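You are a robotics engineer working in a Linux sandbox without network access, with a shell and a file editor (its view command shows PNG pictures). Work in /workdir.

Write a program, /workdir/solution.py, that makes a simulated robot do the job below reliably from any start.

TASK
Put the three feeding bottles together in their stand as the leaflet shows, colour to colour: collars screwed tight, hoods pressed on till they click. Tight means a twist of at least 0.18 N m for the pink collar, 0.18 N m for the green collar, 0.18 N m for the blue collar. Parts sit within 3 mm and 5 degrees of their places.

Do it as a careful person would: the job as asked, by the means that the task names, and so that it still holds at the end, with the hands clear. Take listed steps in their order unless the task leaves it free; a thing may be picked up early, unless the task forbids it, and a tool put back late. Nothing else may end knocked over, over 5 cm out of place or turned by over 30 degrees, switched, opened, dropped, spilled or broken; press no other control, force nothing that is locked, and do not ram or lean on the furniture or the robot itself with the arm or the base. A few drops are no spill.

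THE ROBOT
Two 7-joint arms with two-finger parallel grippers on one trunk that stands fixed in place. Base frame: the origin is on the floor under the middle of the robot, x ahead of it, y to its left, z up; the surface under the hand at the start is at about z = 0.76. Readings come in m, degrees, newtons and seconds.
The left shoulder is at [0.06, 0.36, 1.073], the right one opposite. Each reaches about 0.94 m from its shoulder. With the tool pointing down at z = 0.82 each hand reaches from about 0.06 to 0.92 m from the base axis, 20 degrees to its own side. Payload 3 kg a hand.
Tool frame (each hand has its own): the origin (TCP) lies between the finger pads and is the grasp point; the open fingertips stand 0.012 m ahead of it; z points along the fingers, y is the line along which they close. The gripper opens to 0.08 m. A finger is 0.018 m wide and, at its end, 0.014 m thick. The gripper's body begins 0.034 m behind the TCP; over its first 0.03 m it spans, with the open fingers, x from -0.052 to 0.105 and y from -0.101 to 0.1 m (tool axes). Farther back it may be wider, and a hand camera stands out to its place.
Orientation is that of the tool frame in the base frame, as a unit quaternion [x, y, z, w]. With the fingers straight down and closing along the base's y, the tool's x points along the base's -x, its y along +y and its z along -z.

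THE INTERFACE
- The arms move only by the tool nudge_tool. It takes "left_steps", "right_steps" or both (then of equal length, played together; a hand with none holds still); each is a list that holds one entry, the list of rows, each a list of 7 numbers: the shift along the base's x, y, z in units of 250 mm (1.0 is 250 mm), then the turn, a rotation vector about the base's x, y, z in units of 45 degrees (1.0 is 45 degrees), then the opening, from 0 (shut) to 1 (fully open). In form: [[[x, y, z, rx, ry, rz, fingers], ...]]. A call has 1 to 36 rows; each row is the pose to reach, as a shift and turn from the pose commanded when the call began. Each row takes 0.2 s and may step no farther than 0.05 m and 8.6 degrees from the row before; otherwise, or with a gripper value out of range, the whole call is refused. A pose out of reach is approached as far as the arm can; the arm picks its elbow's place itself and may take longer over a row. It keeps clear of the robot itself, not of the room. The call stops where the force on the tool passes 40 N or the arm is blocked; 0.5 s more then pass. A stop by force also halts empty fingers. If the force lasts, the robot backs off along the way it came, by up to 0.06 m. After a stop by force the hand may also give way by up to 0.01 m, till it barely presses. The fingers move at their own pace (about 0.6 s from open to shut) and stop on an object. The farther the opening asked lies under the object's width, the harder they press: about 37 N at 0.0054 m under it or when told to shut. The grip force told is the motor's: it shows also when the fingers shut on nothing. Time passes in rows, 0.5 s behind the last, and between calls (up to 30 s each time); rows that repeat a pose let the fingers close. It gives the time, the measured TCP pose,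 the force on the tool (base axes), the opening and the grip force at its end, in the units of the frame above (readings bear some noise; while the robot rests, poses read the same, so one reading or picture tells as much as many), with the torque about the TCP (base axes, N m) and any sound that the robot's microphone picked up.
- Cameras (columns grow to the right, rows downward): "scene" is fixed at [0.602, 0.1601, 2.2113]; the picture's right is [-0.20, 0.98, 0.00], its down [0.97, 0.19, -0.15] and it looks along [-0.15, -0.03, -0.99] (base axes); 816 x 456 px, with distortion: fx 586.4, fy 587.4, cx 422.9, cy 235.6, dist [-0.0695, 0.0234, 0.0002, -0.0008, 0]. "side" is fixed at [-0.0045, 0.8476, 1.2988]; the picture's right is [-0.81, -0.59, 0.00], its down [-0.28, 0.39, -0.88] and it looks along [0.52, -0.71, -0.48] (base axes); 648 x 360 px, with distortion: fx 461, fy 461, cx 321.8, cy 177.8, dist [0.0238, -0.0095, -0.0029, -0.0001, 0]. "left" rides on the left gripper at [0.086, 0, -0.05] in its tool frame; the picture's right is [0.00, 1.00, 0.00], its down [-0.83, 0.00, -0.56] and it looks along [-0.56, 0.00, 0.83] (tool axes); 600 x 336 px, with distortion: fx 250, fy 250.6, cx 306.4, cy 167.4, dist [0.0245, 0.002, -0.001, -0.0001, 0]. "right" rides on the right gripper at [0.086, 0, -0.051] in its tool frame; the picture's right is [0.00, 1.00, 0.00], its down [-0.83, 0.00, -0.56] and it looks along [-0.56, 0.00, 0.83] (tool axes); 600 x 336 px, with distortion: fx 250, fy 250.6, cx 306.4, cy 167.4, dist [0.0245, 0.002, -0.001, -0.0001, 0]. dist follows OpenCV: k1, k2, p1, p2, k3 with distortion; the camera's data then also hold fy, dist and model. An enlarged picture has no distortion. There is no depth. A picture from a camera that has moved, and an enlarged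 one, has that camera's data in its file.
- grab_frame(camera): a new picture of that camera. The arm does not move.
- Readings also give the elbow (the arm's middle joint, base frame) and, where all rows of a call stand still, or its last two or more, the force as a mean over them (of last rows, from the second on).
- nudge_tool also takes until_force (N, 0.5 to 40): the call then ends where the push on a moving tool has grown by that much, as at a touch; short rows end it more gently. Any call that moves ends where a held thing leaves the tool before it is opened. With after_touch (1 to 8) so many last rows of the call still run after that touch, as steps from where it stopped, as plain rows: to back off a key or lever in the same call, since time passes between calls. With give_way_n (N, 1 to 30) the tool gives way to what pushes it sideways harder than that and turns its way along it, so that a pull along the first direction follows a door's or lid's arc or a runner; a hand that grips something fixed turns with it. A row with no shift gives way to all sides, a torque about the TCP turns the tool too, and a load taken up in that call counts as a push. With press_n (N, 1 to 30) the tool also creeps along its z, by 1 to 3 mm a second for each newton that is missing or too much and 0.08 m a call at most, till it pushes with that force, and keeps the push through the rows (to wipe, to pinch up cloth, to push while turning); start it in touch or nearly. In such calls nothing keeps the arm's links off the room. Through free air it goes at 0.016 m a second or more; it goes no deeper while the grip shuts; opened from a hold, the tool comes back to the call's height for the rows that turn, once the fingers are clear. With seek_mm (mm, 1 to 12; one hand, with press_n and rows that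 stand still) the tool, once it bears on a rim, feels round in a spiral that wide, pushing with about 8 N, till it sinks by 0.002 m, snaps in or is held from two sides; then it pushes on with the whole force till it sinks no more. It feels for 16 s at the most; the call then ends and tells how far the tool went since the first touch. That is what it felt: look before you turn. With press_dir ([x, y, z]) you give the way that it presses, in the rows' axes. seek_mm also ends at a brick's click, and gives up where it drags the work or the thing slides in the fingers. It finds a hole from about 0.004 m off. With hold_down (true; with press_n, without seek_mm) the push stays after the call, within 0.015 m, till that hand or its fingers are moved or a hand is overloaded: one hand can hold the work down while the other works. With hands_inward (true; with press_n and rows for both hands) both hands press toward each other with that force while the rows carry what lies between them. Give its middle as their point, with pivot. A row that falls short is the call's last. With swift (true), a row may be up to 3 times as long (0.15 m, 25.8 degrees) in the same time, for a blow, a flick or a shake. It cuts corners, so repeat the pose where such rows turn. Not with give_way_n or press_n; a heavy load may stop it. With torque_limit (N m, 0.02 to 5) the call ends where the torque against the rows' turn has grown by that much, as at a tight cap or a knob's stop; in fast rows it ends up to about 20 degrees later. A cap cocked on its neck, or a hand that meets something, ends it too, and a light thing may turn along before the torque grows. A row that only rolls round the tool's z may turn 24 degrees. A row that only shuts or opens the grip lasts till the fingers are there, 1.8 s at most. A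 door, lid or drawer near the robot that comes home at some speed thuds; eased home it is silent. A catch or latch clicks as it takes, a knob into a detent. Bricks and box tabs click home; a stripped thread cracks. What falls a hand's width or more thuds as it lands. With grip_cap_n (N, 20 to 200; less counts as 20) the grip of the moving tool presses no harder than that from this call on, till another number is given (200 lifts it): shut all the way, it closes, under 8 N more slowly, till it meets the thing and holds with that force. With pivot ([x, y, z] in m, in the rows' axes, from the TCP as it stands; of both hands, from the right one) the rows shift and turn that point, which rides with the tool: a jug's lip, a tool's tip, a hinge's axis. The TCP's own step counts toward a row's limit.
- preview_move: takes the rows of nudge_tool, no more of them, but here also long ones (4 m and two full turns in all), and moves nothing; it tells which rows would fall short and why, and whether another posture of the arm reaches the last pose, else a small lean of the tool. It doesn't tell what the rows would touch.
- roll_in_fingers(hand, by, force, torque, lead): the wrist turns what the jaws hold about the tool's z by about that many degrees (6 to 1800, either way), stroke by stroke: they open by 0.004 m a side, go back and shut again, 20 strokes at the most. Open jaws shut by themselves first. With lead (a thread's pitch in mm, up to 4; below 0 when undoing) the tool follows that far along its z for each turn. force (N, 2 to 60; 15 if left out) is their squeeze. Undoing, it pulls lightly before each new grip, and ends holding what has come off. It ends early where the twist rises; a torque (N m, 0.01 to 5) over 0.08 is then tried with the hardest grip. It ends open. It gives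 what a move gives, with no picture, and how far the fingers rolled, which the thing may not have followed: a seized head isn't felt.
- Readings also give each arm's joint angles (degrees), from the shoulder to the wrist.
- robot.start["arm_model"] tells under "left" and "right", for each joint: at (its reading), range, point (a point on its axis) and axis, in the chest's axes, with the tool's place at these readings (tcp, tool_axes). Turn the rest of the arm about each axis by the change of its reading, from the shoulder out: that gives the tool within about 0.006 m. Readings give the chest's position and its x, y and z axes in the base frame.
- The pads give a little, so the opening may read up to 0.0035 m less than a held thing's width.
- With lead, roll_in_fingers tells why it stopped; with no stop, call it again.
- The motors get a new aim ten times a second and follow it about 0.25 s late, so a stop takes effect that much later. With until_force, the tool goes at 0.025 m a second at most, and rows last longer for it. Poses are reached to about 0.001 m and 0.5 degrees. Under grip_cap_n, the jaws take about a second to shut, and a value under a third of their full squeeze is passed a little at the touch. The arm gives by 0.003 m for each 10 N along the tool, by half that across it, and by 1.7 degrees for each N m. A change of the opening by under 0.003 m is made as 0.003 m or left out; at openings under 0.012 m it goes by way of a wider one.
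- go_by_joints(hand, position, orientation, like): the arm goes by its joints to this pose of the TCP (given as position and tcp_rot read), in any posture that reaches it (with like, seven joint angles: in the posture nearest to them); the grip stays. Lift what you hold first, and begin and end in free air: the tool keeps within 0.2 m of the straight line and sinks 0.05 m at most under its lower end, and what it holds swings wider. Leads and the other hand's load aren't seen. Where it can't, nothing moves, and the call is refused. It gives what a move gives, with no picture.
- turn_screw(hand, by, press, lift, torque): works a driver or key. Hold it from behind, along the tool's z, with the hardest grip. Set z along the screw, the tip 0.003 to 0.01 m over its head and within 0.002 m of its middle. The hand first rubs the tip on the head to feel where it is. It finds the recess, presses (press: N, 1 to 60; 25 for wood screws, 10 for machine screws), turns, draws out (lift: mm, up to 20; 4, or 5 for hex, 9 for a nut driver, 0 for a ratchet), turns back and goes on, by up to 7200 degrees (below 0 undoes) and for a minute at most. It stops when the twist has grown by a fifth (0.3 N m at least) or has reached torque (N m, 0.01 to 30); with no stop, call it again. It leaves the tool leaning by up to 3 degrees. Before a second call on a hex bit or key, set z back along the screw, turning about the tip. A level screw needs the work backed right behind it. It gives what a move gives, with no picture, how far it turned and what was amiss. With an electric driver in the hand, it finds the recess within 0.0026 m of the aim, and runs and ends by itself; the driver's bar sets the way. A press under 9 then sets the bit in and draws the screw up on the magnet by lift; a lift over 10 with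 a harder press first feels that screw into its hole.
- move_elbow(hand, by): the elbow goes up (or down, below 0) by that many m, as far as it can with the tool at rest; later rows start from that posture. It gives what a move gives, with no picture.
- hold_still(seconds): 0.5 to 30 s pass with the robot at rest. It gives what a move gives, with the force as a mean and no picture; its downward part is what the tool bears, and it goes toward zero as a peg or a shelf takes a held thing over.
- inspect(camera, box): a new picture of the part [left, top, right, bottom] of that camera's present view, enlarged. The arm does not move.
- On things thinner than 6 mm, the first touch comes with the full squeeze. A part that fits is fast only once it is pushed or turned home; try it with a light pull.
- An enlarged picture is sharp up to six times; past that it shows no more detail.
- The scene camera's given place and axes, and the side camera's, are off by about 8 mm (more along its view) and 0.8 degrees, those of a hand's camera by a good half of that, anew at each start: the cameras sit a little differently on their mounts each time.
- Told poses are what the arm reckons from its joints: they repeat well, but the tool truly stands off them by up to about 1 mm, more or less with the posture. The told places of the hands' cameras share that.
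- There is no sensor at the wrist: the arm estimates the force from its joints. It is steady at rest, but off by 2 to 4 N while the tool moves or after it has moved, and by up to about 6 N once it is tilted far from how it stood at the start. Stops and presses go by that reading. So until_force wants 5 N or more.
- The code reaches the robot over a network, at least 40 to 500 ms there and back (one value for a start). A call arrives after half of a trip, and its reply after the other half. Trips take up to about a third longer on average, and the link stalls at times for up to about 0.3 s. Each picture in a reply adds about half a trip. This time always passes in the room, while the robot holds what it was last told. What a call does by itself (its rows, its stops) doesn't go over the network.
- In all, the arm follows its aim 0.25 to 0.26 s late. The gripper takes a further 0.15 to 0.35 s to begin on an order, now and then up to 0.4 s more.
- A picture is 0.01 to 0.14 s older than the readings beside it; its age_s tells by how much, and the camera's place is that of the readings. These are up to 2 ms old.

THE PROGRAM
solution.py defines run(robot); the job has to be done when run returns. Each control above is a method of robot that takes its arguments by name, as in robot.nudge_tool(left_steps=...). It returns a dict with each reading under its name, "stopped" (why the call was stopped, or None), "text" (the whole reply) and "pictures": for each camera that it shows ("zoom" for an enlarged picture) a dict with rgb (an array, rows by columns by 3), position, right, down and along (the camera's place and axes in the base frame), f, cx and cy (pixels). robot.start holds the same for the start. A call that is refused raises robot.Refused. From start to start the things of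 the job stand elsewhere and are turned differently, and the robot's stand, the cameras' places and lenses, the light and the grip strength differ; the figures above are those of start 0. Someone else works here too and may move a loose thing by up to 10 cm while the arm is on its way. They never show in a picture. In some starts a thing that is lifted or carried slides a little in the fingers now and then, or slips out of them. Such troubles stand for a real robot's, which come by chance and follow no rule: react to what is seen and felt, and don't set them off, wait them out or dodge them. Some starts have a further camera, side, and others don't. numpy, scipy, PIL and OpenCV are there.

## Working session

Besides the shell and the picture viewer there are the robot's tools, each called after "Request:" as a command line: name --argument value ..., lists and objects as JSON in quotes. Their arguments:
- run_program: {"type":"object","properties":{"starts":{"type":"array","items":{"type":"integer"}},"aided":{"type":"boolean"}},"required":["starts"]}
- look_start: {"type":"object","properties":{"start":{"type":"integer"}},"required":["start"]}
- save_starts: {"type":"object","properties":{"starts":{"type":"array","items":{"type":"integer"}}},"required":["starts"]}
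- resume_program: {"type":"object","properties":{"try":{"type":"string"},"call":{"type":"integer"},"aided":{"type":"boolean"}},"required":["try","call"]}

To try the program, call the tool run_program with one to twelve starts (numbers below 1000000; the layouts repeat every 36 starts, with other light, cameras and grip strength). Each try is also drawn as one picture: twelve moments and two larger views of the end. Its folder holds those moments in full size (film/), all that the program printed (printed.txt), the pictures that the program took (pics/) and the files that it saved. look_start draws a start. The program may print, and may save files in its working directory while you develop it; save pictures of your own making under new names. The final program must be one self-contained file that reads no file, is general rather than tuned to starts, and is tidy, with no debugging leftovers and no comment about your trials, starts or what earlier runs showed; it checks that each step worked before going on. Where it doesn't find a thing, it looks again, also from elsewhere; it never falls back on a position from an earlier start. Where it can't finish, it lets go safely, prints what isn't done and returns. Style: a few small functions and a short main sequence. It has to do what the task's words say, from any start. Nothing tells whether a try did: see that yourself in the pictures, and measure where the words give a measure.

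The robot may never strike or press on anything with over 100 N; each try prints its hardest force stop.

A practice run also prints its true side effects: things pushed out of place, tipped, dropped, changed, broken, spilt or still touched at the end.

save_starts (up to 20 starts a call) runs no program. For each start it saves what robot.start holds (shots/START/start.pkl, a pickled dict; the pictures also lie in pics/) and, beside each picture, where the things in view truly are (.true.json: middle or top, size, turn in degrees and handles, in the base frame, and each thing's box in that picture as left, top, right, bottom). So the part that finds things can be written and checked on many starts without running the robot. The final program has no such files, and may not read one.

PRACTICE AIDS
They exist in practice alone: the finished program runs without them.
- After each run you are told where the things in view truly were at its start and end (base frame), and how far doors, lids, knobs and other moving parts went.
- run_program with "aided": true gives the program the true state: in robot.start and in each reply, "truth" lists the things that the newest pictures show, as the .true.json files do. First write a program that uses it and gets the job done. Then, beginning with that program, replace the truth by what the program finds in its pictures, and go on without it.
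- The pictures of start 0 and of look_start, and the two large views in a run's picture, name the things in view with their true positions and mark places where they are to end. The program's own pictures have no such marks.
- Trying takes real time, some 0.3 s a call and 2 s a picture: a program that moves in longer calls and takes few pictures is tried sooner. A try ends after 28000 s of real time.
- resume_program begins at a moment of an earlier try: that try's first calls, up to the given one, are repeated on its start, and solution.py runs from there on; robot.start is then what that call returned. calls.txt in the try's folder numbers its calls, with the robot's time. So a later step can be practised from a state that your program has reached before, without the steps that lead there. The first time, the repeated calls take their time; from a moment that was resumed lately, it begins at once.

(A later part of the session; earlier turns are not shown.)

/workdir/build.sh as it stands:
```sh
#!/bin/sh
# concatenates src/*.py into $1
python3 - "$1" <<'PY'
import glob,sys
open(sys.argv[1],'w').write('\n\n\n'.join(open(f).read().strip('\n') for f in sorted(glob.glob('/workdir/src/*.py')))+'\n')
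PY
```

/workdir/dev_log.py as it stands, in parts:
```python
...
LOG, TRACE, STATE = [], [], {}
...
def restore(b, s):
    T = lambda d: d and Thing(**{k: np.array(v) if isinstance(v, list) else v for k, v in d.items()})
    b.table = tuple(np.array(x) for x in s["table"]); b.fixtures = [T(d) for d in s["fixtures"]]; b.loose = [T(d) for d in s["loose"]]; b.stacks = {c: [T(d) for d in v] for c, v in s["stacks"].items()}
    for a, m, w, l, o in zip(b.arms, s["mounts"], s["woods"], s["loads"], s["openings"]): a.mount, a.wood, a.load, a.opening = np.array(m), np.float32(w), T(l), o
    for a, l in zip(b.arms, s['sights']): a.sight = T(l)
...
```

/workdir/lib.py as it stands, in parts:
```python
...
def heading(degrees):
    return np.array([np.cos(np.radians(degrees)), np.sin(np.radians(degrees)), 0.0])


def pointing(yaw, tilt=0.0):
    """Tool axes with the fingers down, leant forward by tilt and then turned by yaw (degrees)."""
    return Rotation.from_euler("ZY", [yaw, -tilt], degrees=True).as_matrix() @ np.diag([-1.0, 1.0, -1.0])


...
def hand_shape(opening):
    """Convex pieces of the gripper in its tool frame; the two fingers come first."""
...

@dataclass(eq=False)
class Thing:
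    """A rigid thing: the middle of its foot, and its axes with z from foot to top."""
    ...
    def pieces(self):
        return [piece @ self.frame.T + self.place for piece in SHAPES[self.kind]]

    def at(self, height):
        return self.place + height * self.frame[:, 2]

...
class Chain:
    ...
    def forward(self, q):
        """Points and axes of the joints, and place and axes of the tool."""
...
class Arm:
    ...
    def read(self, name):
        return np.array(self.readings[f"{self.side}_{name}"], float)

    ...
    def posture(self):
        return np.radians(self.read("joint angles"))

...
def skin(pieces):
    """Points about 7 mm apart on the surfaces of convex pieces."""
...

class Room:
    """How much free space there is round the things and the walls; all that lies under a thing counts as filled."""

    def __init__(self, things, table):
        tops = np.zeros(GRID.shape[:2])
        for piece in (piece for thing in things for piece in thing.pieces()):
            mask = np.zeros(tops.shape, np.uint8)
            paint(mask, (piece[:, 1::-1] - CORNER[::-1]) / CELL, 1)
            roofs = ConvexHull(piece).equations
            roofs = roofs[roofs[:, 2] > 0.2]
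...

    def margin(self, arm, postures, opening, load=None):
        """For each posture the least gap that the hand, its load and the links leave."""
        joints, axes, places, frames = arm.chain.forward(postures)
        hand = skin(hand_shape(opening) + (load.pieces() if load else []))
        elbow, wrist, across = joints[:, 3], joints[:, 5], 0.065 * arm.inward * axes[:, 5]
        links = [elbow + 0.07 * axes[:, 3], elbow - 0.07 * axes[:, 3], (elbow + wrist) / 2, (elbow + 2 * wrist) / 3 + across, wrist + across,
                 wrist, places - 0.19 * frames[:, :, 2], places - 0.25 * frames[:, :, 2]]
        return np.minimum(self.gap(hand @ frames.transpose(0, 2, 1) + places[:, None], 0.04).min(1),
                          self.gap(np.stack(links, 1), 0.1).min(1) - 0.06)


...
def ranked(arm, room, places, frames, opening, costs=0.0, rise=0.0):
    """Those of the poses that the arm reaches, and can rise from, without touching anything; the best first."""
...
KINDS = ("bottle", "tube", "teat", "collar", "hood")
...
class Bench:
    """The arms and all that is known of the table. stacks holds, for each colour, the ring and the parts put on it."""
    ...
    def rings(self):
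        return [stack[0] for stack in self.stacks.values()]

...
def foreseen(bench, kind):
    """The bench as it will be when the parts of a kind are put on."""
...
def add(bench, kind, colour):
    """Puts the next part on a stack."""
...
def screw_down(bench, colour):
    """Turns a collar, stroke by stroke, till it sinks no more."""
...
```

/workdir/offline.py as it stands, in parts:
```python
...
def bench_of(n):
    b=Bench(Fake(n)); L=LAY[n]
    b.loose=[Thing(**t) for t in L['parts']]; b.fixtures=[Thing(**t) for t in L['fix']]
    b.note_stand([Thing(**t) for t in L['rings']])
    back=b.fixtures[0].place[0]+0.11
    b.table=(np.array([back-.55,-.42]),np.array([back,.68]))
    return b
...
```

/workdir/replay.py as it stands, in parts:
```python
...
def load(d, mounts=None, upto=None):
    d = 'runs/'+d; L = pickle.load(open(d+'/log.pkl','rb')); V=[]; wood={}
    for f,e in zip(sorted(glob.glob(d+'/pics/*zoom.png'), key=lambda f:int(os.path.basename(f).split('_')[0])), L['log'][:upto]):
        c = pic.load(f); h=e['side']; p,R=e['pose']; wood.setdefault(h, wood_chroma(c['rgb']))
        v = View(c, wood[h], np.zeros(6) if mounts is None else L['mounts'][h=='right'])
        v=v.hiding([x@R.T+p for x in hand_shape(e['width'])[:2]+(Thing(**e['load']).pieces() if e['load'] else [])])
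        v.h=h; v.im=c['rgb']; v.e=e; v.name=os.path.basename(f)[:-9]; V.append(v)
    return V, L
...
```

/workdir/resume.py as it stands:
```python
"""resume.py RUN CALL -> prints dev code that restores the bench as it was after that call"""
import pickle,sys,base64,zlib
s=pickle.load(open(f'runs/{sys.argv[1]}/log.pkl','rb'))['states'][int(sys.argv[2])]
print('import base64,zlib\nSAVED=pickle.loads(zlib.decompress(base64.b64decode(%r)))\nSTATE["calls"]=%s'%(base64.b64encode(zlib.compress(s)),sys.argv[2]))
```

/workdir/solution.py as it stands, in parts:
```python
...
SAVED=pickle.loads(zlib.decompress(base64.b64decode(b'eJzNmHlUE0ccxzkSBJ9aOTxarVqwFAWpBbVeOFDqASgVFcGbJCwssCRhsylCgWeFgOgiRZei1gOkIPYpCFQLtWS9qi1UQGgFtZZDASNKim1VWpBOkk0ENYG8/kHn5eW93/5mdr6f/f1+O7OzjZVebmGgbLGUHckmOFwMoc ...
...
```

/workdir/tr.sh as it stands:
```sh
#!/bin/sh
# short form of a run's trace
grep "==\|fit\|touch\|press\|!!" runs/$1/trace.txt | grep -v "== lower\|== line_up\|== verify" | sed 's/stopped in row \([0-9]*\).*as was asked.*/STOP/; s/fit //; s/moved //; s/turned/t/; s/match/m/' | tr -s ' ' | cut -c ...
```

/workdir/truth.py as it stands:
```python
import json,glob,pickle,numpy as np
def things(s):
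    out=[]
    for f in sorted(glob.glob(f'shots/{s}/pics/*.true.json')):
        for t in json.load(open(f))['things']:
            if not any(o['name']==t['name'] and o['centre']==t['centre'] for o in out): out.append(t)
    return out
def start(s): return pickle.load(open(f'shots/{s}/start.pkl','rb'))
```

```bash
cd /workdir && cat src/j_skills.py src/k_main.py
```

```text
def pick(bench, arm, part, grip):
    """Takes a loose part, following it by eye on the way down."""
    bench.go(arm, raised(arm, grip, grip.place[2] + 0.2))
    wide = bench.confirm(arm)
    arm.jaws(grip.opening)
    arm.glide(grip.place + 0.055 * UP, grip.frame)
    lies = part.lean() > 30 or part.place[2] > TABLE + 0.004
    seen, = fit([part], [wide, arm.look(part)], FLOATS if lies else SLIDES)
    if seen.match < 0.35:
        raise Trouble(f"the {part} is not seen where it was")
    spin = seen.frame @ part.frame.T
    place, frame = spin @ (grip.place - part.place) + seen.place, turn(Rotation.from_matrix(spin).as_rotvec() * UP) @ grip.frame
    arm.glide(place + 0.04 * UP, frame)
    if arm.glide(place, frame, pace=0.005, until_force=10)["stopped"]:
        raise Trouble(f"the fingers met something at the {part}")
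    arm.jaws(0, grip_cap_n=HANDLING[part.kind].squeeze)
    if arm.width() < 0.004:
        raise Trouble(f"the fingers missed the {part}")
    arm.hold(seen)
    bench.loose.remove(part)
    rise(arm, 0.2)


def let_go(arm, opening):
    """Opens the jaws and gives the load as it was let go."""
    part, arm.load = arm.held(), None
    arm.jaws(opening)
    return part


def lay_down(bench, arm):
    """Puts the load on an open spot of the table."""
    arm.check_load(arm.look(arm.held()))
    pose = resting_pose(bench, arm)
    bench.go(arm, raised(arm, pose, pose.place[2] + 0.2))
    bench.confirm(arm)
    arm.glide(pose.place + 0.02 * UP, pose.frame)
    arm.touch(pose.place)
    part = let_go(arm, pose.opening)
    rise(arm, 0.06)
    bench.loose += fit([part], [arm.look(part)], FLOATS if part.lean() > 30 else SLIDES, 0.015)
    rise(arm, 0.14)


def take_anyhow(bench, part):
    """Takes a part by whatever grip there is room for; a neighbour that hems it in is set aside first."""
    ways = any_ways(bench, part, bench.room(part))
    if not ways or ways[0][0] > 6:
        for neighbour in sorted(bench.loose, key=lambda other: np.linalg.norm(other.middle() - part.middle()))[1:5]:
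            freed, moves = any_ways(bench, part, bench.room(part, neighbour)), any_ways(bench, neighbour, bench.room(neighbour))
            if freed and moves and (not ways or max(freed[0][0], moves[0][0]) < ways[0][0] - 2):
                pick(bench, moves[0][1], neighbour, moves[0][2])
                lay_down(bench, moves[0][1])
                ways = any_ways(bench, part, bench.room(part))
                break
    if not ways:
        raise Trouble(f"no hand can get at the {part}")
    pick(bench, ways[0][1], part, ways[0][2])
    return ways[0][1]


def make_room(bench):
    """Sets aside the parts that bottles in the stand would hem in."""
    for arm in bench.arms:
        if arm.load:
            lay_down(bench, arm)
    for part in list(bench.loose):
        if part.kind != "bottle" and part in bench.loose:
            later = any_ways(bench, part, foreseen(bench, part.kind).room(part))
            if not later or later[0][0] > 3.5:
                bottles = [other for other in bench.loose if other.kind == "bottle"]
                early = any_ways(bench, part, bench.room(part, *bottles))
                if early and (not later or early[0][0] < later[0][0] - 1.5):
                    lay_down(bench, take_anyhow(bench, part))


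def suits(part, kind, colour):
    return part.kind == kind and (part.colour == colour or part.colour not in COLOURS)


def fetch(bench, kind, colour):
    """Gets a part into a hand such that it can go on a stack, and gives that arm."""
    for _ in range(4):
        arm = next((arm for arm in bench.arms if arm.load), None)
        if not arm:
            parts = [part for part in bench.loose if suits(part, kind, colour)]
            if not parts:
                raise Trouble(f"no {kind} for the {colour} bottle is to be seen")
            ways = [(*way, part) for part in parts for way in direct_ways(bench, part, colour)[:1] if way[0] < 5]
            if ways:
                _, arm, grip, part = min(ways, key=lambda way: way[0])
                pick(bench, arm, part, grip)
            else:
                arm = take_anyhow(bench, min(parts, key=lambda part: min((way[0] for way in any_ways(bench, part, bench.room(part))), default=99)))
        well_held = suits(arm.load, kind, colour) and arm.width() > 0.6 * HANDLING[kind].width
        if well_held and any(pose.cost < 6 for pose in standing_poses(bench, arm, colour)):
            return arm
        lay_down(bench, arm)
    raise Trouble(f"the {kind} cannot be held as the {colour} bottle needs it")


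def note_top(bench, colour, view):
    """Sees exactly where the top of a stack is, if the view shows it."""
    stack = bench.stacks[colour]
    if len(stack) == 1:
        others = [piece for other in bench.stacks.values() for part in other[1:] for piece in part.pieces()]
        rings = fit(bench.rings(), [view.hiding(others)], reach=0.005)
        if rings[0].match > 0.4:
            bench.note_stand(rings)
        return
    landmark = landmark_of(stack)
    seen, = fit([landmark], [view], reach=0.005)
    if seen.match > 0.4:
        stack[-1] = replace(stack[-1], place=stack[-1].place + seen.place - landmark.place)


def landmark_of(stack):
    """What shows best where the top of a stack is."""
    top = stack[-1]
    if top.kind == "collar":
        return Thing("nipple", "amber", np.append(top.place[:2], TABLE + HANDLING["teat"].seat), np.eye(3))
    return replace(top, kind="flange") if top.kind == "tube" else top


def line_up(bench, arm, colour):
    """Brings the load, upright, just over a stack, and gives the place of the tool at which it will be home."""
    how, poses = HANDLING[arm.load.kind], standing_poses(bench, arm, colour)
    if not poses:
        raise Trouble(f"the {arm.load} cannot be brought to the {colour} bottle")
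    bench.go(arm, raised(arm, poses[0], poses[0].place[2] + how.clear + 0.07))
    arm.check_load(bench.confirm(arm))
    for rounds in range(4):
        frame = aligning(arm.held().frame[:, 2], UP) @ arm.pose()[1]
        place = destination(bench, arm.load, colour).place - frame @ arm.load.place
        if rounds and np.linalg.norm((place - arm.pose()[0])[:2]) < 0.004:
            arm.glide(place + (how.clear + 0.008) * UP, frame)
            return place
        arm.glide(place + (how.clear + 0.025) * UP, frame)
        view = arm.look(arm.held(), *(bench.rings() if arm.load.kind == "bottle" else [landmark_of(bench.stacks[colour])]))
        arm.check_load(view)
        note_top(bench, colour, view)
    raise Trouble(f"the {arm.load} does not stay still in the fingers")


def lower(arm, home):
    """Lowers the load till it is in its place, or for a collar on its thread."""
    kind = arm.load.kind
    if kind == "tube":
        if arm.touch(home + HANDLING[kind].drop * UP) and arm.pose()[0][2] > home[2] + 0.025:
            raise Trouble("the tube does not go into the neck")
        return
    enough = home[2] + {"bottle": 0.008, "teat": 0.003, "collar": 0.0095, "hood": 0.0045}[kind]
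    arm.touch(home - 0.003 * UP)
    if arm.pose()[0][2] > enough and kind == "collar":
        for angle in (-20, 20):
            arm.press(12, angle)
        arm.touch(arm.pose()[0] + 0.001 * UP)
    if arm.pose()[0][2] > enough and kind != "teat":
        arm.press(10, seek_mm=5)
    if arm.pose()[0][2] > enough or arm.width() < 0.004:
        raise Trouble(f"the {arm.load} does not go home")
    if kind == "hood" and not any("snap" in arm.press(force, rows=10)["text"] for force in (24, 30)):
        raise Trouble(f"the {arm.load} did not click")


def verify(bench, arm, colour):
    """Looks at the part last put on a stack."""
    stack = bench.stacks[colour]
    landmark = landmark_of(stack)
    top = np.append(landmark.place[:2], np.vstack(landmark.pieces())[:, 2].max())
    aims = np.array(list(itertools.product(YAWS, (0, 0.04, 0.08))))
    places = [top + 0.08 * UP - back * heading(yaw) for yaw, back in aims]
    for pose in ranked(arm, bench.room(), places, [pointing(yaw) for yaw in aims[:, 0]], arm.opening, 10 * aims[:, 1])[:1]:
        bench.go(arm, pose)
    seen, = fit([landmark], [arm.look(landmark)])
    shift = seen.place - landmark.place
    stack[-1] = replace(stack[-1], place=stack[-1].place + shift)
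    if seen.match < 0.4 or np.linalg.norm(shift) > 0.005:
        raise Trouble(f"the {stack.pop()} does not sit right on the {colour} bottle")


def add(bench, kind, colour):
    """Puts the next part on a stack."""
    arm = fetch(bench, kind, colour)
    lower(arm, line_up(bench, arm, colour))
    part = let_go(arm, HANDLING[kind].opening)
    goal = destination(bench, part, colour)
    bench.stacks[colour].append(replace(goal, place=part.place) if kind == "collar" else goal)
    rise(arm, 0.08)
    verify(bench, arm, colour)


def screw_down(bench, colour):
    """Turns a collar, stroke by stroke, till it sinks no more."""
    arm, start, angle = screw_stroke(bench, colour)
    collar, how, sunk = bench.stacks[colour][-1], HANDLING["collar"], []
    bench.go(arm, raised(arm, start, start.place[2] + 0.08))
    bench.confirm(arm)
    arm.jaws(how.opening)
    while len(sunk) * angle < 1500:
        place = collar.at(how.tips + 0.012)
        arm.glide(place + 0.002 * UP, start.frame)
        arm.glide(place, start.frame)
        arm.jaws(0, grip_cap_n=how.squeeze)
        force = 18 if collar.place[2] > TABLE + how.seat + 0.002 else 30
        arm.press(force, rows=5)
        before = arm.pose()[0][2]
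        arm.press(force, -angle, rows=int(angle / 7.5))
        sunk.append(before - arm.pose()[0][2])
        collar.place = collar.place - sunk[-1] * UP
        arm.nudge(0.001 * UP)
        arm.jaws(how.opening)
        if force == 30 and sunk[-1] < 0.3 * PITCH * angle / 360:
            return rise(arm, 0.08)
        arm.nudge(0.002 * UP, angle * UP, rows=int(angle / 7.5))
    raise Trouble(f"the {collar} does not screw down")
def recover(bench):
    """Takes the hands up and out of the work, letting go of all but a load, and looks at the table anew."""
    for arm in bench.arms:
        if arm.width() < 0.004:
            arm.load = None
        if not arm.load and arm.opening == 0:
            arm.jaws(arm.width() + 0.016)
        if arm.pose()[0][2] < 1.15:
            rise(arm, 1.15 - arm.pose()[0][2])
    bench.survey()


def persist(bench, step, *arguments):
    """Does a step, and after trouble looks again and tries anew."""
    for attempt in range(7):
        try:
            if attempt:
                recover(bench)
            return step(bench, *arguments)
        except Trouble as trouble:
            print(f"Trouble: {trouble}.")
    raise Trouble("it gave up")


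def run(robot):
    bench = Bench(robot)
    try:
        persist(bench, recover)
        persist(bench, make_room)
        for kind, colour in itertools.product(KINDS, list(bench.stacks)):
            persist(bench, add, kind, colour)
            if kind == "collar":
                persist(bench, screw_down, colour)
    except Trouble:
        print("Not done")
    for arm in bench.arms:
        bench.go(arm, bench.lookout(arm, LOOKOUTS[arm.side][0]))
```

```bash
cd /workdir && cat > dev_stop.py <<'EOF'
def resumed(robot):
    robot.start.setdefault("pictures", {})
    for side in ("left", "right"):
        robot.start["pictures"][side] = robot.grab_frame(camera=side)["pictures"][side]
    STATE["calls"] += 2
    print([k for k in robot.start if k in ("arm_model", "chest position")])
    bench = Bench(robot); restore(bench, SAVED)
    return bench
def dev_run(robot):
    bench = resumed(robot)
    for kind, colour in itertools.product(KINDS, list(bench.stacks)):
        if len(bench.stacks[colour]) <= KINDS.index(kind) + 1:
            add(bench, kind, colour)
            if kind == "collar": screw_down(bench, colour)
EOF
./build.sh lib.py && (cat lib.py dev_log.py; python3 resume.py 022_start1 206; cat dev_stop.py) > solution.py; python3 -c "import solution"; ls runs | tail -3
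```

```text
021_start1
022_start1
023_start1
```

Request:
resume_program --try "022_start1" --call 206

```text
start 1: the program ran to its end; ended at 515 s after 86 calls; force stops 1, the hardest at 40 N; side effects: wh fb collar blue is still touched; picture: runs/024_start1/film.png
truly, at the start (base frame, m): bottle stand middle [0.564, 0.182, 0.776], turned -103.0 degrees; pink feeding bottle middle [0.448, 0.146, 0.817], turned 1.0 degrees; vent tube middle [0.396, 0.527, 0.771], turned 127.0 degrees; teat middle [0.458, -0.12, 0.782], turned -98.0 degrees; green feeding bottle middle [0.688, 0.489, 0.817], turned 128.0 degrees; vent tube middle [0.513, 0.572, 0.775], turned 31.0 degrees; teat middle [0.361, 0.172, 0.782], turned 155.0 degrees; blue feeding bottle middle [0.591, 0.378, 0.817], turned -34.0 degrees; vent tube middle [0.405, 0.255, 0.771], turned 70.0 degrees; teat middle [0.39, 0.052, 0.782], turned 167.0 degrees; pink collar middle [0.546, -0.12, 0.769], turned -36.0 degrees; pink hood middle [0.387, -0.208, 0.785], turned -92.0 degrees; green collar middle [0.493, -0.023, 0.769], turned -45.0 degrees; green hood middle [0.687, -0.126, 0.785], turned -28.0 degrees; blue collar middle [0.568, -0.336, 0.769], turned 109.0 degrees; blue hood middle [0.523, -0.221, 0.785], turned 105.0 degrees
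truly, at the end (base frame, m): bottle stand middle [0.564, 0.182, 0.776], turned -103.0 degrees; pink feeding bottle middle [0.583, 0.264, 0.827], turned 16.0 degrees; vent tube middle [0.582, 0.265, 0.836], turned -40.0 degrees; teat middle [0.562, 0.182, 0.904], turned -86.0 degrees; green feeding bottle middle [0.563, 0.181, 0.827], turned 101.0 degrees; vent tube middle [0.563, 0.181, 0.836], turned -63.0 degrees; teat middle [0.582, 0.265, 0.904], turned 143.0 degrees; blue feeding bottle middle [0.545, 0.101, 0.827], turned -62.0 degrees; vent tube middle [0.546, 0.101, 0.836], turned -135.0 degrees; teat middle [0.547, 0.102, 0.904], turned -178.0 degrees; pink collar middle [0.546, -0.12, 0.769], turned -36.0 degrees; pink hood middle [0.387, -0.208, 0.785], turned -92.0 degrees; green collar middle [0.493, -0.023, 0.769], turned -45.0 degrees; green hood middle [0.687, -0.126, 0.785], turned -28.0 degrees; blue collar middle [0.546, 0.101, 0.886], turned 132.0 degrees; blue hood middle [0.523, -0.221, 0.785], turned 105.0 degrees
['chest position', 'arm_model']
^^^^^^^^^^^^^^^^^^^^^^^^^^^^^^^^^^^^^^^^^^^^^^^^^^^^^^^^^^^^
  File "solution.py", line 1147, in order
    return _order(self, control, **kw)
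  File "solution.py", line 450, in order
    raise Trouble(reply["stopped"])
<run_path>.Trouble: stopped in row 9 (right hand): the force on the tool passed its limit at 40 N (the readings are from after the stop); the commanded pose is now the measured one

real 288 sim 515.0
```

```bash
cd /workdir && ./tr.sh 024_start1 170; tail -22 runs/024_start1/trace.txt | cut -c1-200
```

```text
 208 365.8 == add teat green
 208 365.8 == pick right teat cost 0.1 open 0.046
 213 374.2 pick teat [-0.4, 1.2, 0.0] t 0.0 m 0.89 [0.4581, -0.1196, 0.7821]
 217 380.5 slip squeezed teat [0.0, 0.9, 1.2] t 0.0 m 0.74 [0.0, 0.0009, 0.0233]
 220 386.5 slip squeezed teat [0.0, 0.3, 0.2] t 0.0 m 0.72 [0.0, 0.0003, 0.0223]
 222 388.3 slip squeezed teat [0.0, 0.1, 0.6] t 0.0 m 0.64 [0.0, 0.0001, 0.0227]
 222 388.3 note_top flange [0.0, 0.8, 0.0] t 0.0 m 1.00 [0.5619, 0.182, 0.8855]
 224 391.4 r touch [0.562, 0.1818, 0.9027] F [-0.6, -1.0, 4.3] Tz 0.12 w 0.0202 
 228 395.9 verify teat [-1.0, 0.2, 0.0] t 0.0 m 0.99 [0.5609, 0.1822, 0.9041]
 228 395.9 == add teat pink
 228 395.9 == pick right teat cost 0.2 open 0.046
 233 403.1 pick teat [0.3, 0.1, 0.0] t 0.0 m 0.93 [0.3596, 0.1721, 0.7821]
 237 409.4 slip squeezed teat [0.0, 1.7, 2.0] t 0.0 m 0.59 [0.0, 0.0017, 0.0241]
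 240 415.1 slip squeezed teat [0.0, 0.0, -0.2] t 0.0 m 0.63 [0.0, 0.0, 0.0219]
 242 416.8 slip squeezed teat [0.0, -0.1, 0.1] t 0.0 m 0.57 [0.0, -0.0001, 0.0222]
 242 416.8 note_top flange [-1.0, 0.8, -0.0] t 0.0 m 1.00 [0.5807, 0.2645, 0.8855]
 244 420.3 r touch [0.5802, 0.2637, 0.9046] F [-1.1, -1.7, 3.8] Tz 0.28 w 0.0202 
 248 425.2 verify teat [0.2, 1.3, 0.0] t 0.0 m 0.99 [0.5809, 0.2659, 0.9041]
 248 425.2 == add collar blue
 248 425.2 == pick right blue collar cost 0.1 open 0.064
 253 433.6 pick blue collar [-0.9, 2.3, 0.0] t 0.0 m 1.00 [0.5664, -0.3355, 0.7697]
 257 439.9 slip blue collar [0.4, 0.7, 0.8] t 0.7 m 0.93 [0.0004, 0.0007, 0.0105]
 260 446.0 slip blue collar [0.3, 0.2, -0.1] t 0.4 m 0.96 [0.0003, 0.0002, 0.0095]
 262 448.5 slip blue collar [0.1, 0.8, 0.1] t 0.4 m 0.92 [0.0001, 0.0008, 0.0098]
 262 448.5 note_top teat [-0.3, 1.5, 0.0] t 0.0 m 1.00 [0.5431, 0.0995, 0.9041]
 264 453.5 r touch [0.5437, 0.0995, 0.9048] F [-0.1, 0.0, 0.8] Tz 0.07 w 0.0467 STOP
 268 457.7 verify nipple [0.4, 2.1, 0.0] t 0.0 m 0.57 [0.5438, 0.1015, 0.9096]
 268 457.7 == screw_down blue
 275 471.0 r press {'press_n': 18} [0.5454, 0.1023, 0.9041] F [-2.7, -3.3, 16.7] Tz -0.03 w 0.0458 
 276 476.4 r press {'press_n': 18} [0.5458, 0.1009, 0.9017] F [-2.8, -5.1, 17.8] Tz 0.15 w 0.0458 
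 283 491.7 r press {'press_n': 18} [0.5448, 0.1022, 0.902] F [-2.0, -4.4, 18.5] Tz 0.09 w 0.047 
 284 497.1 r press {'press_n': 18} [0.5459, 0.1017, 0.8995] F [-0.1, -5.1, 16.2] Tz 0.0 w 0.047 
 291 512.6 r press {'press_n': 30} [0.5459, 0.1024, 0.894] F [-2.8, -8.0, 28.1] Tz 0.37 w 0.0509 
 292 515.0 r press {'press_n': 30} [0.5464, 0.1018, 0.8936] F [-2.0, -1.4, 3.7] Tz 0.12 w 0.0509 stopped in row 9 (right hand): the force on the tool passed its limit at 
 292 515.0 !! stopped in row 9 (right hand): the force on the tool passed its limit at 40 N (the readings are from after the stop); the commanded pose is now the measured
 272  465.8   r screw_down  [0.5438, 0.1017, 0.9063] F [0.2, -0.2, -0.2] Tz -0.03 w 0.0637 
 273  467.0   r screw_down  [0.5441, 0.1008, 0.9046] F [-0.7, 0.8, -0.2] Tz 0.08 w 0.0637 
 274  469.1   r jaws  [0.5441, 0.1008, 0.9046] F [-0.8, 0.8, -0.2] Tz 0.08 w 0.0458 
 275  471.0   r press {'press_n': 18} [0.5454, 0.1023, 0.9041] F [-2.7, -3.3, 16.7] Tz -0.03 w 0.0458 
 276  476.4   r press {'press_n': 18} [0.5458, 0.1009, 0.9017] F [-2.8, -5.1, 17.8] Tz 0.15 w 0.0458 
 277  477.5   r screw_down  [0.5453, 0.1007, 0.9016] F [-1.3, -3.7, 15.4] Tz 0.13 w 0.0458 
 278  479.9   r jaws  [0.5452, 0.101, 0.9018] F [0.3, -0.1, -1.2] Tz 0.2 w 0.0637 
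 279  485.3   r screw_down  [0.5447, 0.1009, 0.8946] F [0.1, -0.3, 0.3] Tz -0.08 w 0.0637 
 280  486.5   r screw_down  [0.5435, 0.1016, 0.9039] F [-0.2, 0.7, -1.4] Tz 0.08 w 0.0637 
 281  487.7   r screw_down  [0.5437, 0.1017, 0.9022] F [-0.1, 0.5, -1.1] Tz 0.14 w 0.0637 
 282  489.7   r jaws  [0.5439, 0.1016, 0.9025] F [0.0, -0.2, -1.0] Tz 0.06 w 0.047 
 283  491.7   r press {'press_n': 18} [0.5448, 0.1022, 0.902] F [-2.0, -4.4, 18.5] Tz 0.09 w 0.047 
 284  497.1   r press {'press_n': 18} [0.5459, 0.1017, 0.8995] F [-0.1, -5.1, 16.2] Tz 0.0 w 0.047 
 285  498.3   r screw_down  [0.5459, 0.1016, 0.8995] F [0.0, -4.9, 16.0] Tz 0.0 w 0.047 
 286  500.7   r jaws  [0.5457, 0.1015, 0.8999] F [0.8, -0.4, -1.6] Tz 0.02 w 0.064 
 287  506.1   r screw_down  [0.5437, 0.1012, 0.8926] F [1.3, -0.6, 0.7] Tz 0.14 w 0.064 
 288  507.4   r screw_down  [0.5436, 0.1017, 0.9011] F [1.4, -1.7, -0.6] Tz -0.04 w 0.064 
 289  508.5   r screw_down  [0.5435, 0.1018, 0.8989] F [0.5, -0.8, -0.3] Tz 0.09 w 0.064 
 290  510.6   r jaws  [0.5436, 0.1017, 0.8991] F [0.6, -1.0, -0.2] Tz 0.1 w 0.0509 
 291  512.6   r press {'press_n': 30} [0.5459, 0.1024, 0.894] F [-2.8, -8.0, 28.1] Tz 0.37 w 0.0509 
 292  515.0   r press {'press_n': 30} [0.5464, 0.1018, 0.8936] F [-2.0, -1.4, 3.7] Tz 0.12 w 0.0509 stopped in row 9 (right hand): the force on the tool passed its limit at 40 N (the reading
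 292  515.0 !! stopped in row 9 (right hand): the force on the tool passed its limit at 40 N (the readings are from after the stop); the commanded pose is now the measured one
```

```bash
cd /workdir
cat offline.py; python3 - <<'EOF'
import pickle,numpy as np
from offline import *
for n in range(36):
    b=bench_of(n); r=b.rings(); rack=[f for f in b.fixtures if f.kind=='rack'][0]; lf=[f for f in b.fixtures if f.kind=='leaflet'][0]
    print(n, r[1].place[:2].round(2), round(np.degrees(np.arctan2(r[1].frame[1,0],r[1].frame[0,0]))), 'rack',(rack.place-r[1].place)[:2].round(2), 'leaf',(lf.place-r[1].place)[:2].round(2), 'near edge %.2f'%b.table[0][0])
EOF
```

```text
from replay import *
import lib
LAY=pickle.load(open('layouts.pkl','rb'))
class Fake:
    class Refused(Exception): pass
    def __init__(s,n): s.start=truth.start(n)
def bench_of(n):
    b=Bench(Fake(n)); L=LAY[n]
    b.loose=[Thing(**t) for t in L['parts']]; b.fixtures=[Thing(**t) for t in L['fix']]
    b.note_stand([Thing(**t) for t in L['rings']])
    back=b.fixtures[0].place[0]+0.11
    b.table=(np.array([back-.55,-.42]),np.array([back,.68]))
    return b
if __name__=='__main__':
  for n in range(int(sys.argv[1]),int(sys.argv[2])):
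    b=bench_of(n); t0=time.time(); line=''
    for kind in KINDS:
        todo=list(b.stacks); line+=' | '
        while todo:
            c=todo.pop(0)
            opts=[(w,p) for p in b.loose if p.kind==kind and (p.colour==c or p.colour not in COLOURS) for w in direct_ways(b,p,c)[:1]]
            if opts:
                (cost,arm,g),p=min(opts,key=lambda o:o[0][0])
                lean=np.degrees(np.arccos(np.clip(-g.frame[:,2]@p.frame[:,2],-1,1)))
                line+='%s%.0f/%.1f '%(arm.side[0],lean,cost)
            else:
                p=[p for p in b.loose if p.kind==kind and (p.colour==c or p.colour not in COLOURS)][0]
                line+='XX(%s) '%''.join(a.side[0] for a in b.arms if grips(a,b.room(p),p,LEANS))
            b.loose.remove(p); b.stacks[c].append(destination(b,p,c))
    print(n,line,round(time.time()-t0),flush=True)
0 [0.56 0.13] -82 rack [-0.05  0.31] leaf [ 0.2  -0.03] near edge 0.32
1 [0.56 0.18] -103 rack [-0.06  0.34] leaf [ 0.2  -0.04] near edge 0.32
2 [0.57 0.14] -86 rack [-0.01  0.35] leaf [0.24 0.  ] near edge 0.37
3 [0.46 0.16] -99 rack [0.17 0.39] leaf [ 0.34 -0.01] near edge 0.37
4 [0.48 0.12] 83 rack [0.03 0.37] leaf [0.28 0.02] near edge 0.32
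5 [0.48 0.15] -90 rack [-0.03  0.34] leaf [ 0.22 -0.  ] near edge 0.27
6 [0.57 0.19] -111 rack [-0.02  0.3 ] leaf [ 0.24 -0.04] near edge 0.37
7 [0.52 0.2 ] -90 rack [-0.07  0.29] leaf [ 0.16 -0.04] near edge 0.24
8 [0.66 0.1 ] -94 rack [-0.05  0.34] leaf [0.19 0.07] near edge 0.41
9 [0.51 0.17] 94 rack [-0.06  0.32] leaf [ 0.19 -0.  ] near edge 0.26
10 [0.51 0.05] -172 rack [-0.01  0.34] leaf [ 0.25 -0.  ] near edge 0.32
11 [0.44 0.16] 92 rack [-0.03  0.33] leaf [ 0.17 -0.  ] near edge 0.17
12 [0.56 0.11] -17 rack [-0.    0.38] leaf [0.25 0.04] near edge 0.37
13 [0.47 0.09] -93 rack [-0.07  0.35] leaf [ 0.17 -0.  ] near edge 0.20
14 [0.48 0.1 ] -89 rack [-0.07  0.39] leaf [0.17 0.06] near edge 0.21
15 [0.4  0.08] 25 rack [0.01 0.36] leaf [0.26 0.01] near edge 0.21
16 [0.46 0.14] -93 rack [-0.07  0.39] leaf [0.18 0.04] near edge 0.19
17 [0.62 0.09] -75 rack [-0.07  0.32] leaf [0.19 0.01] near edge 0.37
18 [0.51 0.14] 96 rack [-0.05  0.35] leaf [0.2  0.01] near edge 0.27
19 [0.43 0.12] 60 rack [0.08 0.37] leaf [0.33 0.03] near edge 0.32
20 [0.58 0.16] -86 rack [-0.03  0.33] leaf [ 0.23 -0.02] near edge 0.37
21 [0.53 0.06] -87 rack [0.12 0.42] leaf [0.23 0.03] near edge 0.32
22 [0.58 0.15] -107 rack [-0.03  0.34] leaf [0.21 0.02] near edge 0.35
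23 [0.43 0.12] -91 rack [-0.03  0.37] leaf [0.23 0.03] near edge 0.22
24 [0.43 0.14] -91 rack [-0.03  0.35] leaf [0.23 0.01] near edge 0.22
25 [0.47 0.08] -102 rack [-0.1   0.35] leaf [ 0.19 -0.  ] near edge 0.21
26 [0.64 0.17] -99 rack [-0.08  0.32] leaf [ 0.17 -0.02] near edge 0.37
27 [0.61 0.17] -91 rack [-0.06  0.32] leaf [ 0.17 -0.03] near edge 0.34
28 [0.58 0.12] 88 rack [-0.02  0.37] leaf [0.22 0.03] near edge 0.36
29 [0.53 0.11] -89 rack [-0.02  0.33] leaf [ 0.23 -0.02] near edge 0.32
30 [0.44 0.1 ] -90 rack [-0.03  0.34] leaf [ 0.22 -0.  ] near edge 0.22
31 [0.54 0.09] -89 rack [-0.04  0.35] leaf [0.22 0.01] near edge 0.32
32 [0.48 0.15] -88 rack [-0.11  0.38] leaf [ 0.16 -0.02] near edge 0.20
33 [0.52 0.04] -93 rack [-0.02  0.35] leaf [0.23 0.02] near edge 0.32
34 [0.48 0.15] -90 rack [-0.04  0.38] leaf [0.22 0.02] near edge 0.26
35 [0.43 0.08] -102 rack [0.01 0.32] leaf [ 0.27 -0.03] near edge 0.26
```

```bash
cd /workdir && python3 - <<'EOF'
import re
p='src/g_room.py'; s=open(p).read()
old=s[s.index("    def margin(self, arm"):s.index("@dataclass\nclass Pose")]
new='''    def margin(self, arm, postures, opening, load=None):
        """For each posture the least gap that the hand, its load and the links leave."""
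        places, frames = arm.chain.forward(postures)[2:]
        hand = skin(hand_shape(opening) + (load.pieces() if load else []))
        return np.minimum(self.gap(hand @ frames.transpose(0, 2, 1) + places[:, None], 0.04).min(1),
                          self.gap(links(arm, postures), 0.1).min(1) - LINK)


'''
s=s.replace(old,new)
s=s.replace('''class Room:
''','''def links(arm, postures):
    """Middles of the balls that fill the arm from the elbow to the gripper."""
    joints, axes, places, frames = arm.chain.forward(postures)
    elbow, wrist, across = joints[:, 3], joints[:, 5], 0.065 * arm.inward * axes[:, 5]
    return np.stack([elbow + 0.07 * axes[:, 3], elbow - 0.07 * axes[:, 3], (elbow + wrist) / 2, (elbow + 2 * wrist) / 3 + across,
                     wrist + across, wrist, places - 0.19 * frames[:, :, 2], places - 0.25 * frames[:, :, 2]], 1)


def apart(arm, postures, other, posture):
    """For each posture of an arm the least gap between its links and those of the other arm."""
    return np.linalg.norm(links(arm, postures)[:, :, None] - links(other, posture[None]), axis=3).min((1, 2)) - 2 * LINK


class Room:
''')
s='LINK = 0.06\n\n\n'+s
open(p,'w').write(s)
EOF
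./build.sh lib.py
cat > t12.py <<'EOF'
from offline import *
def holds(bench, colour, room):
    bottle, middle = bench.stacks[colour][1], bench.rings()[1]
    outward = bench.stacks[colour][0].place - middle.place
    across = np.degrees(np.arctan2(*middle.frame[1::-1, 0])) + 90
    aims = np.array([(yaw, tilt) for yaw in across + np.arange(0, 360, 15) for tilt in (60, 55)
                     if (heading(yaw) @ outward < 0.001 if np.linalg.norm(outward) > 0.01 else abs(heading(yaw) @ middle.frame[:, 0]) < 0.1)])
    frames = np.array([pointing(*aim) for aim in aims])
    places = np.array([bottle.at(0.072 - (60 - tilt) * 0.0016) - 0.012 * heading(yaw) for yaw, tilt in aims])
    out = []
    for helper, arm in itertools.permutations(bench.arms):
        for hold in ranked(helper, room, places, frames, 0.072, (60 - aims[:, 1]) / 10, 0.05):
            yaw = aims[hold.number, 0]
            tw = ranked(arm, room, [bench.stacks[colour][-1].at(0.026)] * 2, [pointing(yaw + 180 + a) for a in (20, -20)], 0.064, rise=0.08)
            if len(tw) == 2:
                gap = apart(arm, np.array([t.posture for t in tw]), helper, hold.posture).min()
                out.append((hold.cost + max(t.cost for t in tw), helper.side, round((yaw+180)%360-180), aims[hold.number, 1], hold.cost, gap, hold.posture, tw[0].posture))
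    return sorted(out, key=lambda o: o[0])
for n in range(int(sys.argv[1]), int(sys.argv[2])):
    b = foreseen(bench_of(n), "collar"); b.loose = []
    room = b.room(*[p for s in b.stacks.values() for p in s]); line = ''
    for c in b.stacks:
        o = [x for x in holds(b, c, room) if x[5] > 0.02]
        line += ' | ' + ('%s %4d %d c%.1f/%.1f g%.2f n%d' % (o[0][1][0], o[0][2], o[0][3], o[0][0], o[0][4], o[0][5], len(o)) if o else 'XXXX')
    print(n, line, flush=True)
EOF
(python3 t12.py 0 18 > /tmp/a.txt &  python3 t12.py 18 36 > /tmp/b.txt; wait); cat /tmp/a.txt /tmp/b.txt
```

```text
0  | l  -97 60 c0.4/0.3 g0.02 n7 | r    8 60 c1.3/1.2 g0.06 n2 | r  113 60 c0.4/0.3 g0.03 n16
1  | r  -13 60 c1.4/0.8 g0.04 n2 | r  -13 60 c1.6/1.4 g0.04 n2 | r  122 60 c0.3/0.3 g0.03 n17
2  | l  -86 60 c0.4/0.3 g0.03 n9 | r    4 55 c3.3/3.2 g0.03 n1 | r  139 60 c0.3/0.2 g0.03 n18
3  | l  -84 60 c0.4/0.3 g0.03 n10 | r   -9 60 c1.8/1.7 g0.04 n2 | r  141 60 c0.3/0.2 g0.02 n11
4  | r  128 60 c0.3/0.3 g0.03 n11 | r   -7 60 c2.0/1.9 g0.04 n2 | l  -82 60 c0.4/0.4 g0.03 n10
5  | l  -90 60 c0.4/0.3 g0.02 n9 | r    0 55 c2.4/2.3 g0.03 n2 | r  135 60 c0.3/0.2 g0.03 n14
6  | XXXX | r  -21 60 c1.8/1.2 g0.04 n2 | r  144 60 c0.3/0.2 g0.03 n18
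7  | r    0 60 c1.4/1.3 g0.04 n4 | r    0 60 c1.8/1.7 g0.04 n2 | r   75 60 c0.7/0.6 g0.03 n8
8  | r   -4 60 c1.3/1.2 g0.04 n4 | r   -4 55 c2.1/2.0 g0.03 n2 | r  131 60 c0.3/0.2 g0.03 n19
9  | r  109 60 c0.4/0.4 g0.03 n15 | r    4 60 c3.3/3.2 g0.04 n1 | l  -86 60 c0.4/0.3 g0.02 n10
10  | l  -82 60 c0.5/0.4 g0.03 n3 | r   98 60 c0.5/0.4 g0.03 n2 | r   98 60 c0.5/0.5 g0.03 n13
11  | r   92 60 c0.6/0.5 g0.03 n10 | r    2 55 c2.5/2.3 g0.03 n1 | l  -73 60 c0.6/0.5 g0.03 n13
12  | l  -92 60 c0.4/0.4 g0.03 n19 | l -107 60 c0.3/0.3 g0.03 n2 | r  103 60 c0.4/0.4 g0.03 n4
13  | l  -93 60 c0.4/0.3 g0.03 n14 | XXXX | r   87 60 c0.6/0.5 g0.03 n13
14  | l  -89 60 c0.4/0.4 g0.03 n13 | r    1 60 c1.7/1.6 g0.06 n2 | r   91 60 c0.5/0.5 g0.03 n11
15  | r  115 60 c0.5/0.4 g0.03 n12 | r  115 60 c0.4/0.4 g0.03 n3 | l  -95 60 c0.4/0.4 g0.03 n6
16  | l  -78 60 c0.5/0.4 g0.03 n13 | r   -3 60 c2.0/1.9 g0.04 n2 | r  117 60 c0.4/0.3 g0.03 n11
17  | l -105 60 c0.3/0.3 g0.03 n14 | l   15 60 c1.4/1.3 g0.07 n3 | r   90 60 c0.4/0.4 g0.03 n11
18  | r  126 60 c0.4/0.3 g0.03 n12 | r    6 60 c1.6/1.5 g0.06 n2 | l  -84 60 c0.4/0.4 g0.03 n12
19  | r  120 60 c0.4/0.3 g0.03 n13 | r  -30 60 c2.0/1.7 g0.04 n2 | r  150 60 c0.3/0.2 g0.03 n6
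20  | r  -11 60 c1.4/1.0 g0.04 n6 | r    4 60 c2.8/2.7 g0.04 n2 | r  124 60 c0.3/0.3 g0.03 n15
21  | l -102 60 c0.3/0.3 g0.03 n12 | r    3 60 c1.3/1.2 g0.06 n2 | r  123 60 c0.8/0.2 g0.03 n17
22  | r  -17 60 c1.4/0.9 g0.04 n2 | r  -17 60 c1.7/1.4 g0.04 n2 | r  133 60 c0.3/0.2 g0.03 n18
23  | l  -91 60 c0.4/0.3 g0.02 n15 | r   -1 55 c2.5/2.4 g0.04 n1 | r  119 60 c0.4/0.3 g0.03 n9
24  | l  -76 60 c0.5/0.5 g0.03 n12 | r   -1 60 c2.0/1.9 g0.04 n2 | r  134 60 c0.3/0.2 g0.02 n11
25  | l  -87 60 c0.5/0.4 g0.03 n12 | r  -12 60 c2.0/1.9 g0.04 n2 | r  123 60 c0.4/0.3 g0.03 n11
26  | r   -9 60 c1.1/0.7 g0.04 n2 | r   -9 60 c1.4/1.3 g0.04 n2 | r  111 60 c0.4/0.3 g0.03 n16
27  | r   -1 60 c1.1/0.9 g0.04 n4 | r   -1 55 c1.9/1.8 g0.03 n1 | r   89 60 c0.5/0.4 g0.03 n13
28  | r  133 60 c0.3/0.2 g0.03 n18 | r   -2 60 c3.2/3.1 g0.04 n1 | l  -92 60 c0.4/0.3 g0.03 n10
29  | l  -89 60 c0.4/0.3 g0.03 n12 | r    1 60 c1.8/1.8 g0.06 n2 | r  136 60 c0.3/0.2 g0.02 n16
30  | l  -90 60 c0.4/0.4 g0.03 n16 | XXXX | r  120 60 c0.4/0.3 g0.03 n11
31  | l -104 60 c0.3/0.3 g0.02 n11 | r    1 60 c1.5/1.4 g0.06 n2 | r  121 60 c0.3/0.3 g0.03 n16
32  | l  -88 60 c0.4/0.3 g0.02 n12 | r    2 55 c2.3/2.2 g0.04 n1 | r   77 60 c0.7/0.6 g0.03 n12
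33  | l -108 60 c0.3/0.3 g0.02 n12 | r   -3 60 c1.5/1.4 g0.06 n2 | r  117 60 c1.3/0.3 g0.03 n16
34  | l  -90 60 c0.4/0.3 g0.02 n9 | r    0 55 c2.4/2.3 g0.03 n2 | r  135 60 c0.3/0.2 g0.03 n14
35  | l  -87 60 c0.5/0.4 g0.03 n13 | r  -12 60 c2.1/2.0 g0.04 n2 | r  123 60 c0.5/0.3 g0.02 n11
```

```bash
cd /workdir && sed -i 's/for tilt in (60, 55)/for tilt in (50, 55)/; s/bottle.at(0.072 - (60 - tilt) \* 0.0016)/bottle.at(0.105 * np.sin(np.radians(tilt)) - 0.034 * np.cos(np.radians(tilt)) - 0.001)/; s/(60 - aims\[:, 1\]) \/ 10/0/; s/x\[5\] > 0.02/x[5] > 0.0/' t12.py && (python3 t12.py 0 18 > /tmp/a.txt &  python3 t12.py 18 36 > /tmp/b.txt; wait); cat /tmp/a.txt /tmp/b.txt | tr -s ' '; python3 -c "
import truth; m=truth.start(0)['arm_model']['right']; print(m['range'], m['at'])"
```

```text
0 | l -97 55 c0.3/0.2 g0.01 n9 | r 8 55 c1.2/1.1 g0.05 n2 | r 113 55 c0.3/0.3 g0.01 n17
1 | r -13 50 c1.1/0.6 g0.02 n2 | r -13 50 c1.2/0.9 g0.02 n2 | r 137 55 c0.2/0.2 g0.01 n20
2 | l -101 55 c0.3/0.2 g0.00 n11 | r 4 50 c1.5/1.4 g0.02 n1 | r 139 55 c0.2/0.2 g0.01 n20
3 | l -84 55 c0.4/0.3 g0.01 n11 | r -9 50 c1.4/1.3 g0.02 n2 | r 141 55 c0.2/0.2 g0.01 n14
4 | r 143 55 c0.2/0.2 g0.00 n17 | r -7 50 c1.6/1.5 g0.02 n2 | l -97 55 c0.3/0.3 g0.00 n12
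5 | l -90 55 c0.3/0.3 g0.01 n10 | r 0 50 c1.6/1.5 g0.02 n2 | r 135 55 c0.2/0.2 g0.01 n15
6 | XXXX | r -21 50 c1.4/0.8 g0.02 n2 | r 144 55 c0.2/0.2 g0.01 n22
7 | r 0 50 c1.0/0.8 g0.01 n4 | r 0 50 c1.2/1.1 g0.02 n2 | r 75 55 c0.6/0.6 g0.01 n13
8 | r -4 50 c0.8/0.6 g0.02 n4 | r -4 50 c1.2/1.1 g0.02 n2 | r 131 55 c0.3/0.2 g0.01 n21
9 | r 109 55 c0.4/0.3 g0.01 n16 | r 4 50 c1.5/1.4 g0.02 n1 | l -86 55 c0.4/0.3 g0.01 n13
10 | l -82 55 c0.5/0.4 g0.01 n3 | r 98 55 c0.4/0.4 g0.01 n2 | r 98 55 c0.5/0.4 g0.01 n22
11 | r 92 55 c0.5/0.5 g0.01 n16 | r 2 50 c1.7/1.6 g0.02 n2 | l -88 55 c0.4/0.3 g0.00 n14
12 | l -107 55 c0.3/0.2 g0.01 n25 | l -107 55 c0.3/0.2 g0.01 n3 | r 88 50 c0.4/0.3 g0.00 n10
13 | l -93 55 c0.4/0.3 g0.01 n15 | r -3 50 c1.9/1.8 g0.02 n1 | r 87 55 c0.5/0.5 g0.01 n17
14 | l -89 55 c0.4/0.3 g0.01 n16 | r 1 50 c1.6/1.5 g0.02 n2 | r 91 55 c0.5/0.4 g0.01 n18
15 | r 115 55 c0.5/0.4 g0.01 n16 | r 115 55 c0.4/0.3 g0.01 n3 | l -95 55 c0.4/0.3 g0.01 n8
16 | l -93 55 c0.4/0.3 g0.00 n14 | r -3 50 c1.7/1.6 g0.02 n2 | r 117 55 c0.3/0.3 g0.01 n18
17 | l -105 55 c0.3/0.2 g0.01 n16 | r 15 50 c0.8/0.7 g0.03 n4 | r 90 55 c0.4/0.3 g0.01 n13
18 | r 126 55 c0.3/0.3 g0.01 n17 | r 6 55 c1.5/1.4 g0.05 n2 | l -99 55 c0.3/0.2 g0.00 n13
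19 | r 135 55 c0.3/0.2 g0.01 n17 | r 150 55 c0.2/0.2 g0.01 n3 | r 150 55 c0.3/0.2 g0.01 n7
20 | r 4 50 c0.8/0.7 g0.02 n6 | r 4 50 c1.3/1.2 g0.02 n2 | r 139 55 c0.3/0.2 g0.01 n20
21 | l -102 55 c0.3/0.2 g0.01 n14 | r 3 50 c1.1/1.0 g0.03 n3 | r 123 55 c0.7/0.2 g0.01 n18
22 | r -17 50 c1.2/0.6 g0.02 n2 | r -17 50 c1.2/1.0 g0.02 n2 | r 133 55 c0.2/0.2 g0.01 n23
23 | l -91 55 c0.4/0.3 g0.01 n16 | r -1 50 c1.8/1.7 g0.03 n2 | r 134 55 c0.3/0.2 g0.01 n17
24 | l -91 55 c0.4/0.3 g0.01 n14 | r -1 50 c1.7/1.6 g0.02 n2 | r 134 55 c0.3/0.2 g0.01 n16
25 | l -87 55 c0.4/0.3 g0.01 n15 | r -12 50 c1.8/1.6 g0.02 n2 | r 123 55 c0.3/0.2 g0.01 n13
26 | r -9 50 c0.8/0.4 g0.03 n2 | r -9 50 c0.9/0.8 g0.01 n2 | r 111 55 c0.3/0.3 g0.01 n18
27 | r -1 50 c0.6/0.5 g0.02 n4 | r -1 50 c1.0/0.9 g0.02 n2 | r 89 55 c0.4/0.4 g0.01 n17
28 | r 133 55 c0.2/0.2 g0.01 n20 | r -2 50 c1.5/1.4 g0.02 n1 | l -107 55 c0.3/0.2 g0.00 n11
29 | l -104 55 c0.3/0.2 g0.00 n13 | r 1 50 c1.7/1.6 g0.03 n1 | r 136 55 c0.2/0.2 g0.01 n19
30 | l -90 55 c0.4/0.3 g0.01 n16 | r 0 50 c1.9/1.8 g0.03 n1 | r 135 55 c0.3/0.2 g0.00 n17
31 | l -104 55 c0.3/0.2 g0.01 n12 | r 1 50 c1.4/1.3 g0.03 n2 | r 136 55 c0.2/0.2 g0.01 n21
32 | l -88 55 c0.4/0.3 g0.01 n13 | r 2 50 c1.7/1.6 g0.02 n2 | r 77 55 c0.7/0.6 g0.01 n12
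33 | l -108 55 c0.3/0.2 g0.01 n13 | r -3 50 c1.3/1.2 g0.03 n2 | r 117 55 c1.3/0.2 g0.01 n18
34 | l -90 55 c0.3/0.3 g0.01 n10 | r 0 50 c1.6/1.5 g0.02 n2 | r 135 55 c0.2/0.2 g0.01 n15
35 | l -102 55 c0.3/0.3 g0.01 n15 | r -12 50 c1.8/1.7 g0.02 n2 | r 123 55 c0.5/0.3 g0.01 n14
[[-164.0, 164.0], [-99.0, 99.0], [-164.0, 164.0], [6.0, 174.0], [-164.0, 164.0], [-33.0, 179.0], [-209.0, 119.0]] [6.88, -13.39, 6.8, 142.59, 2.01, 50.67, 12.29]
```

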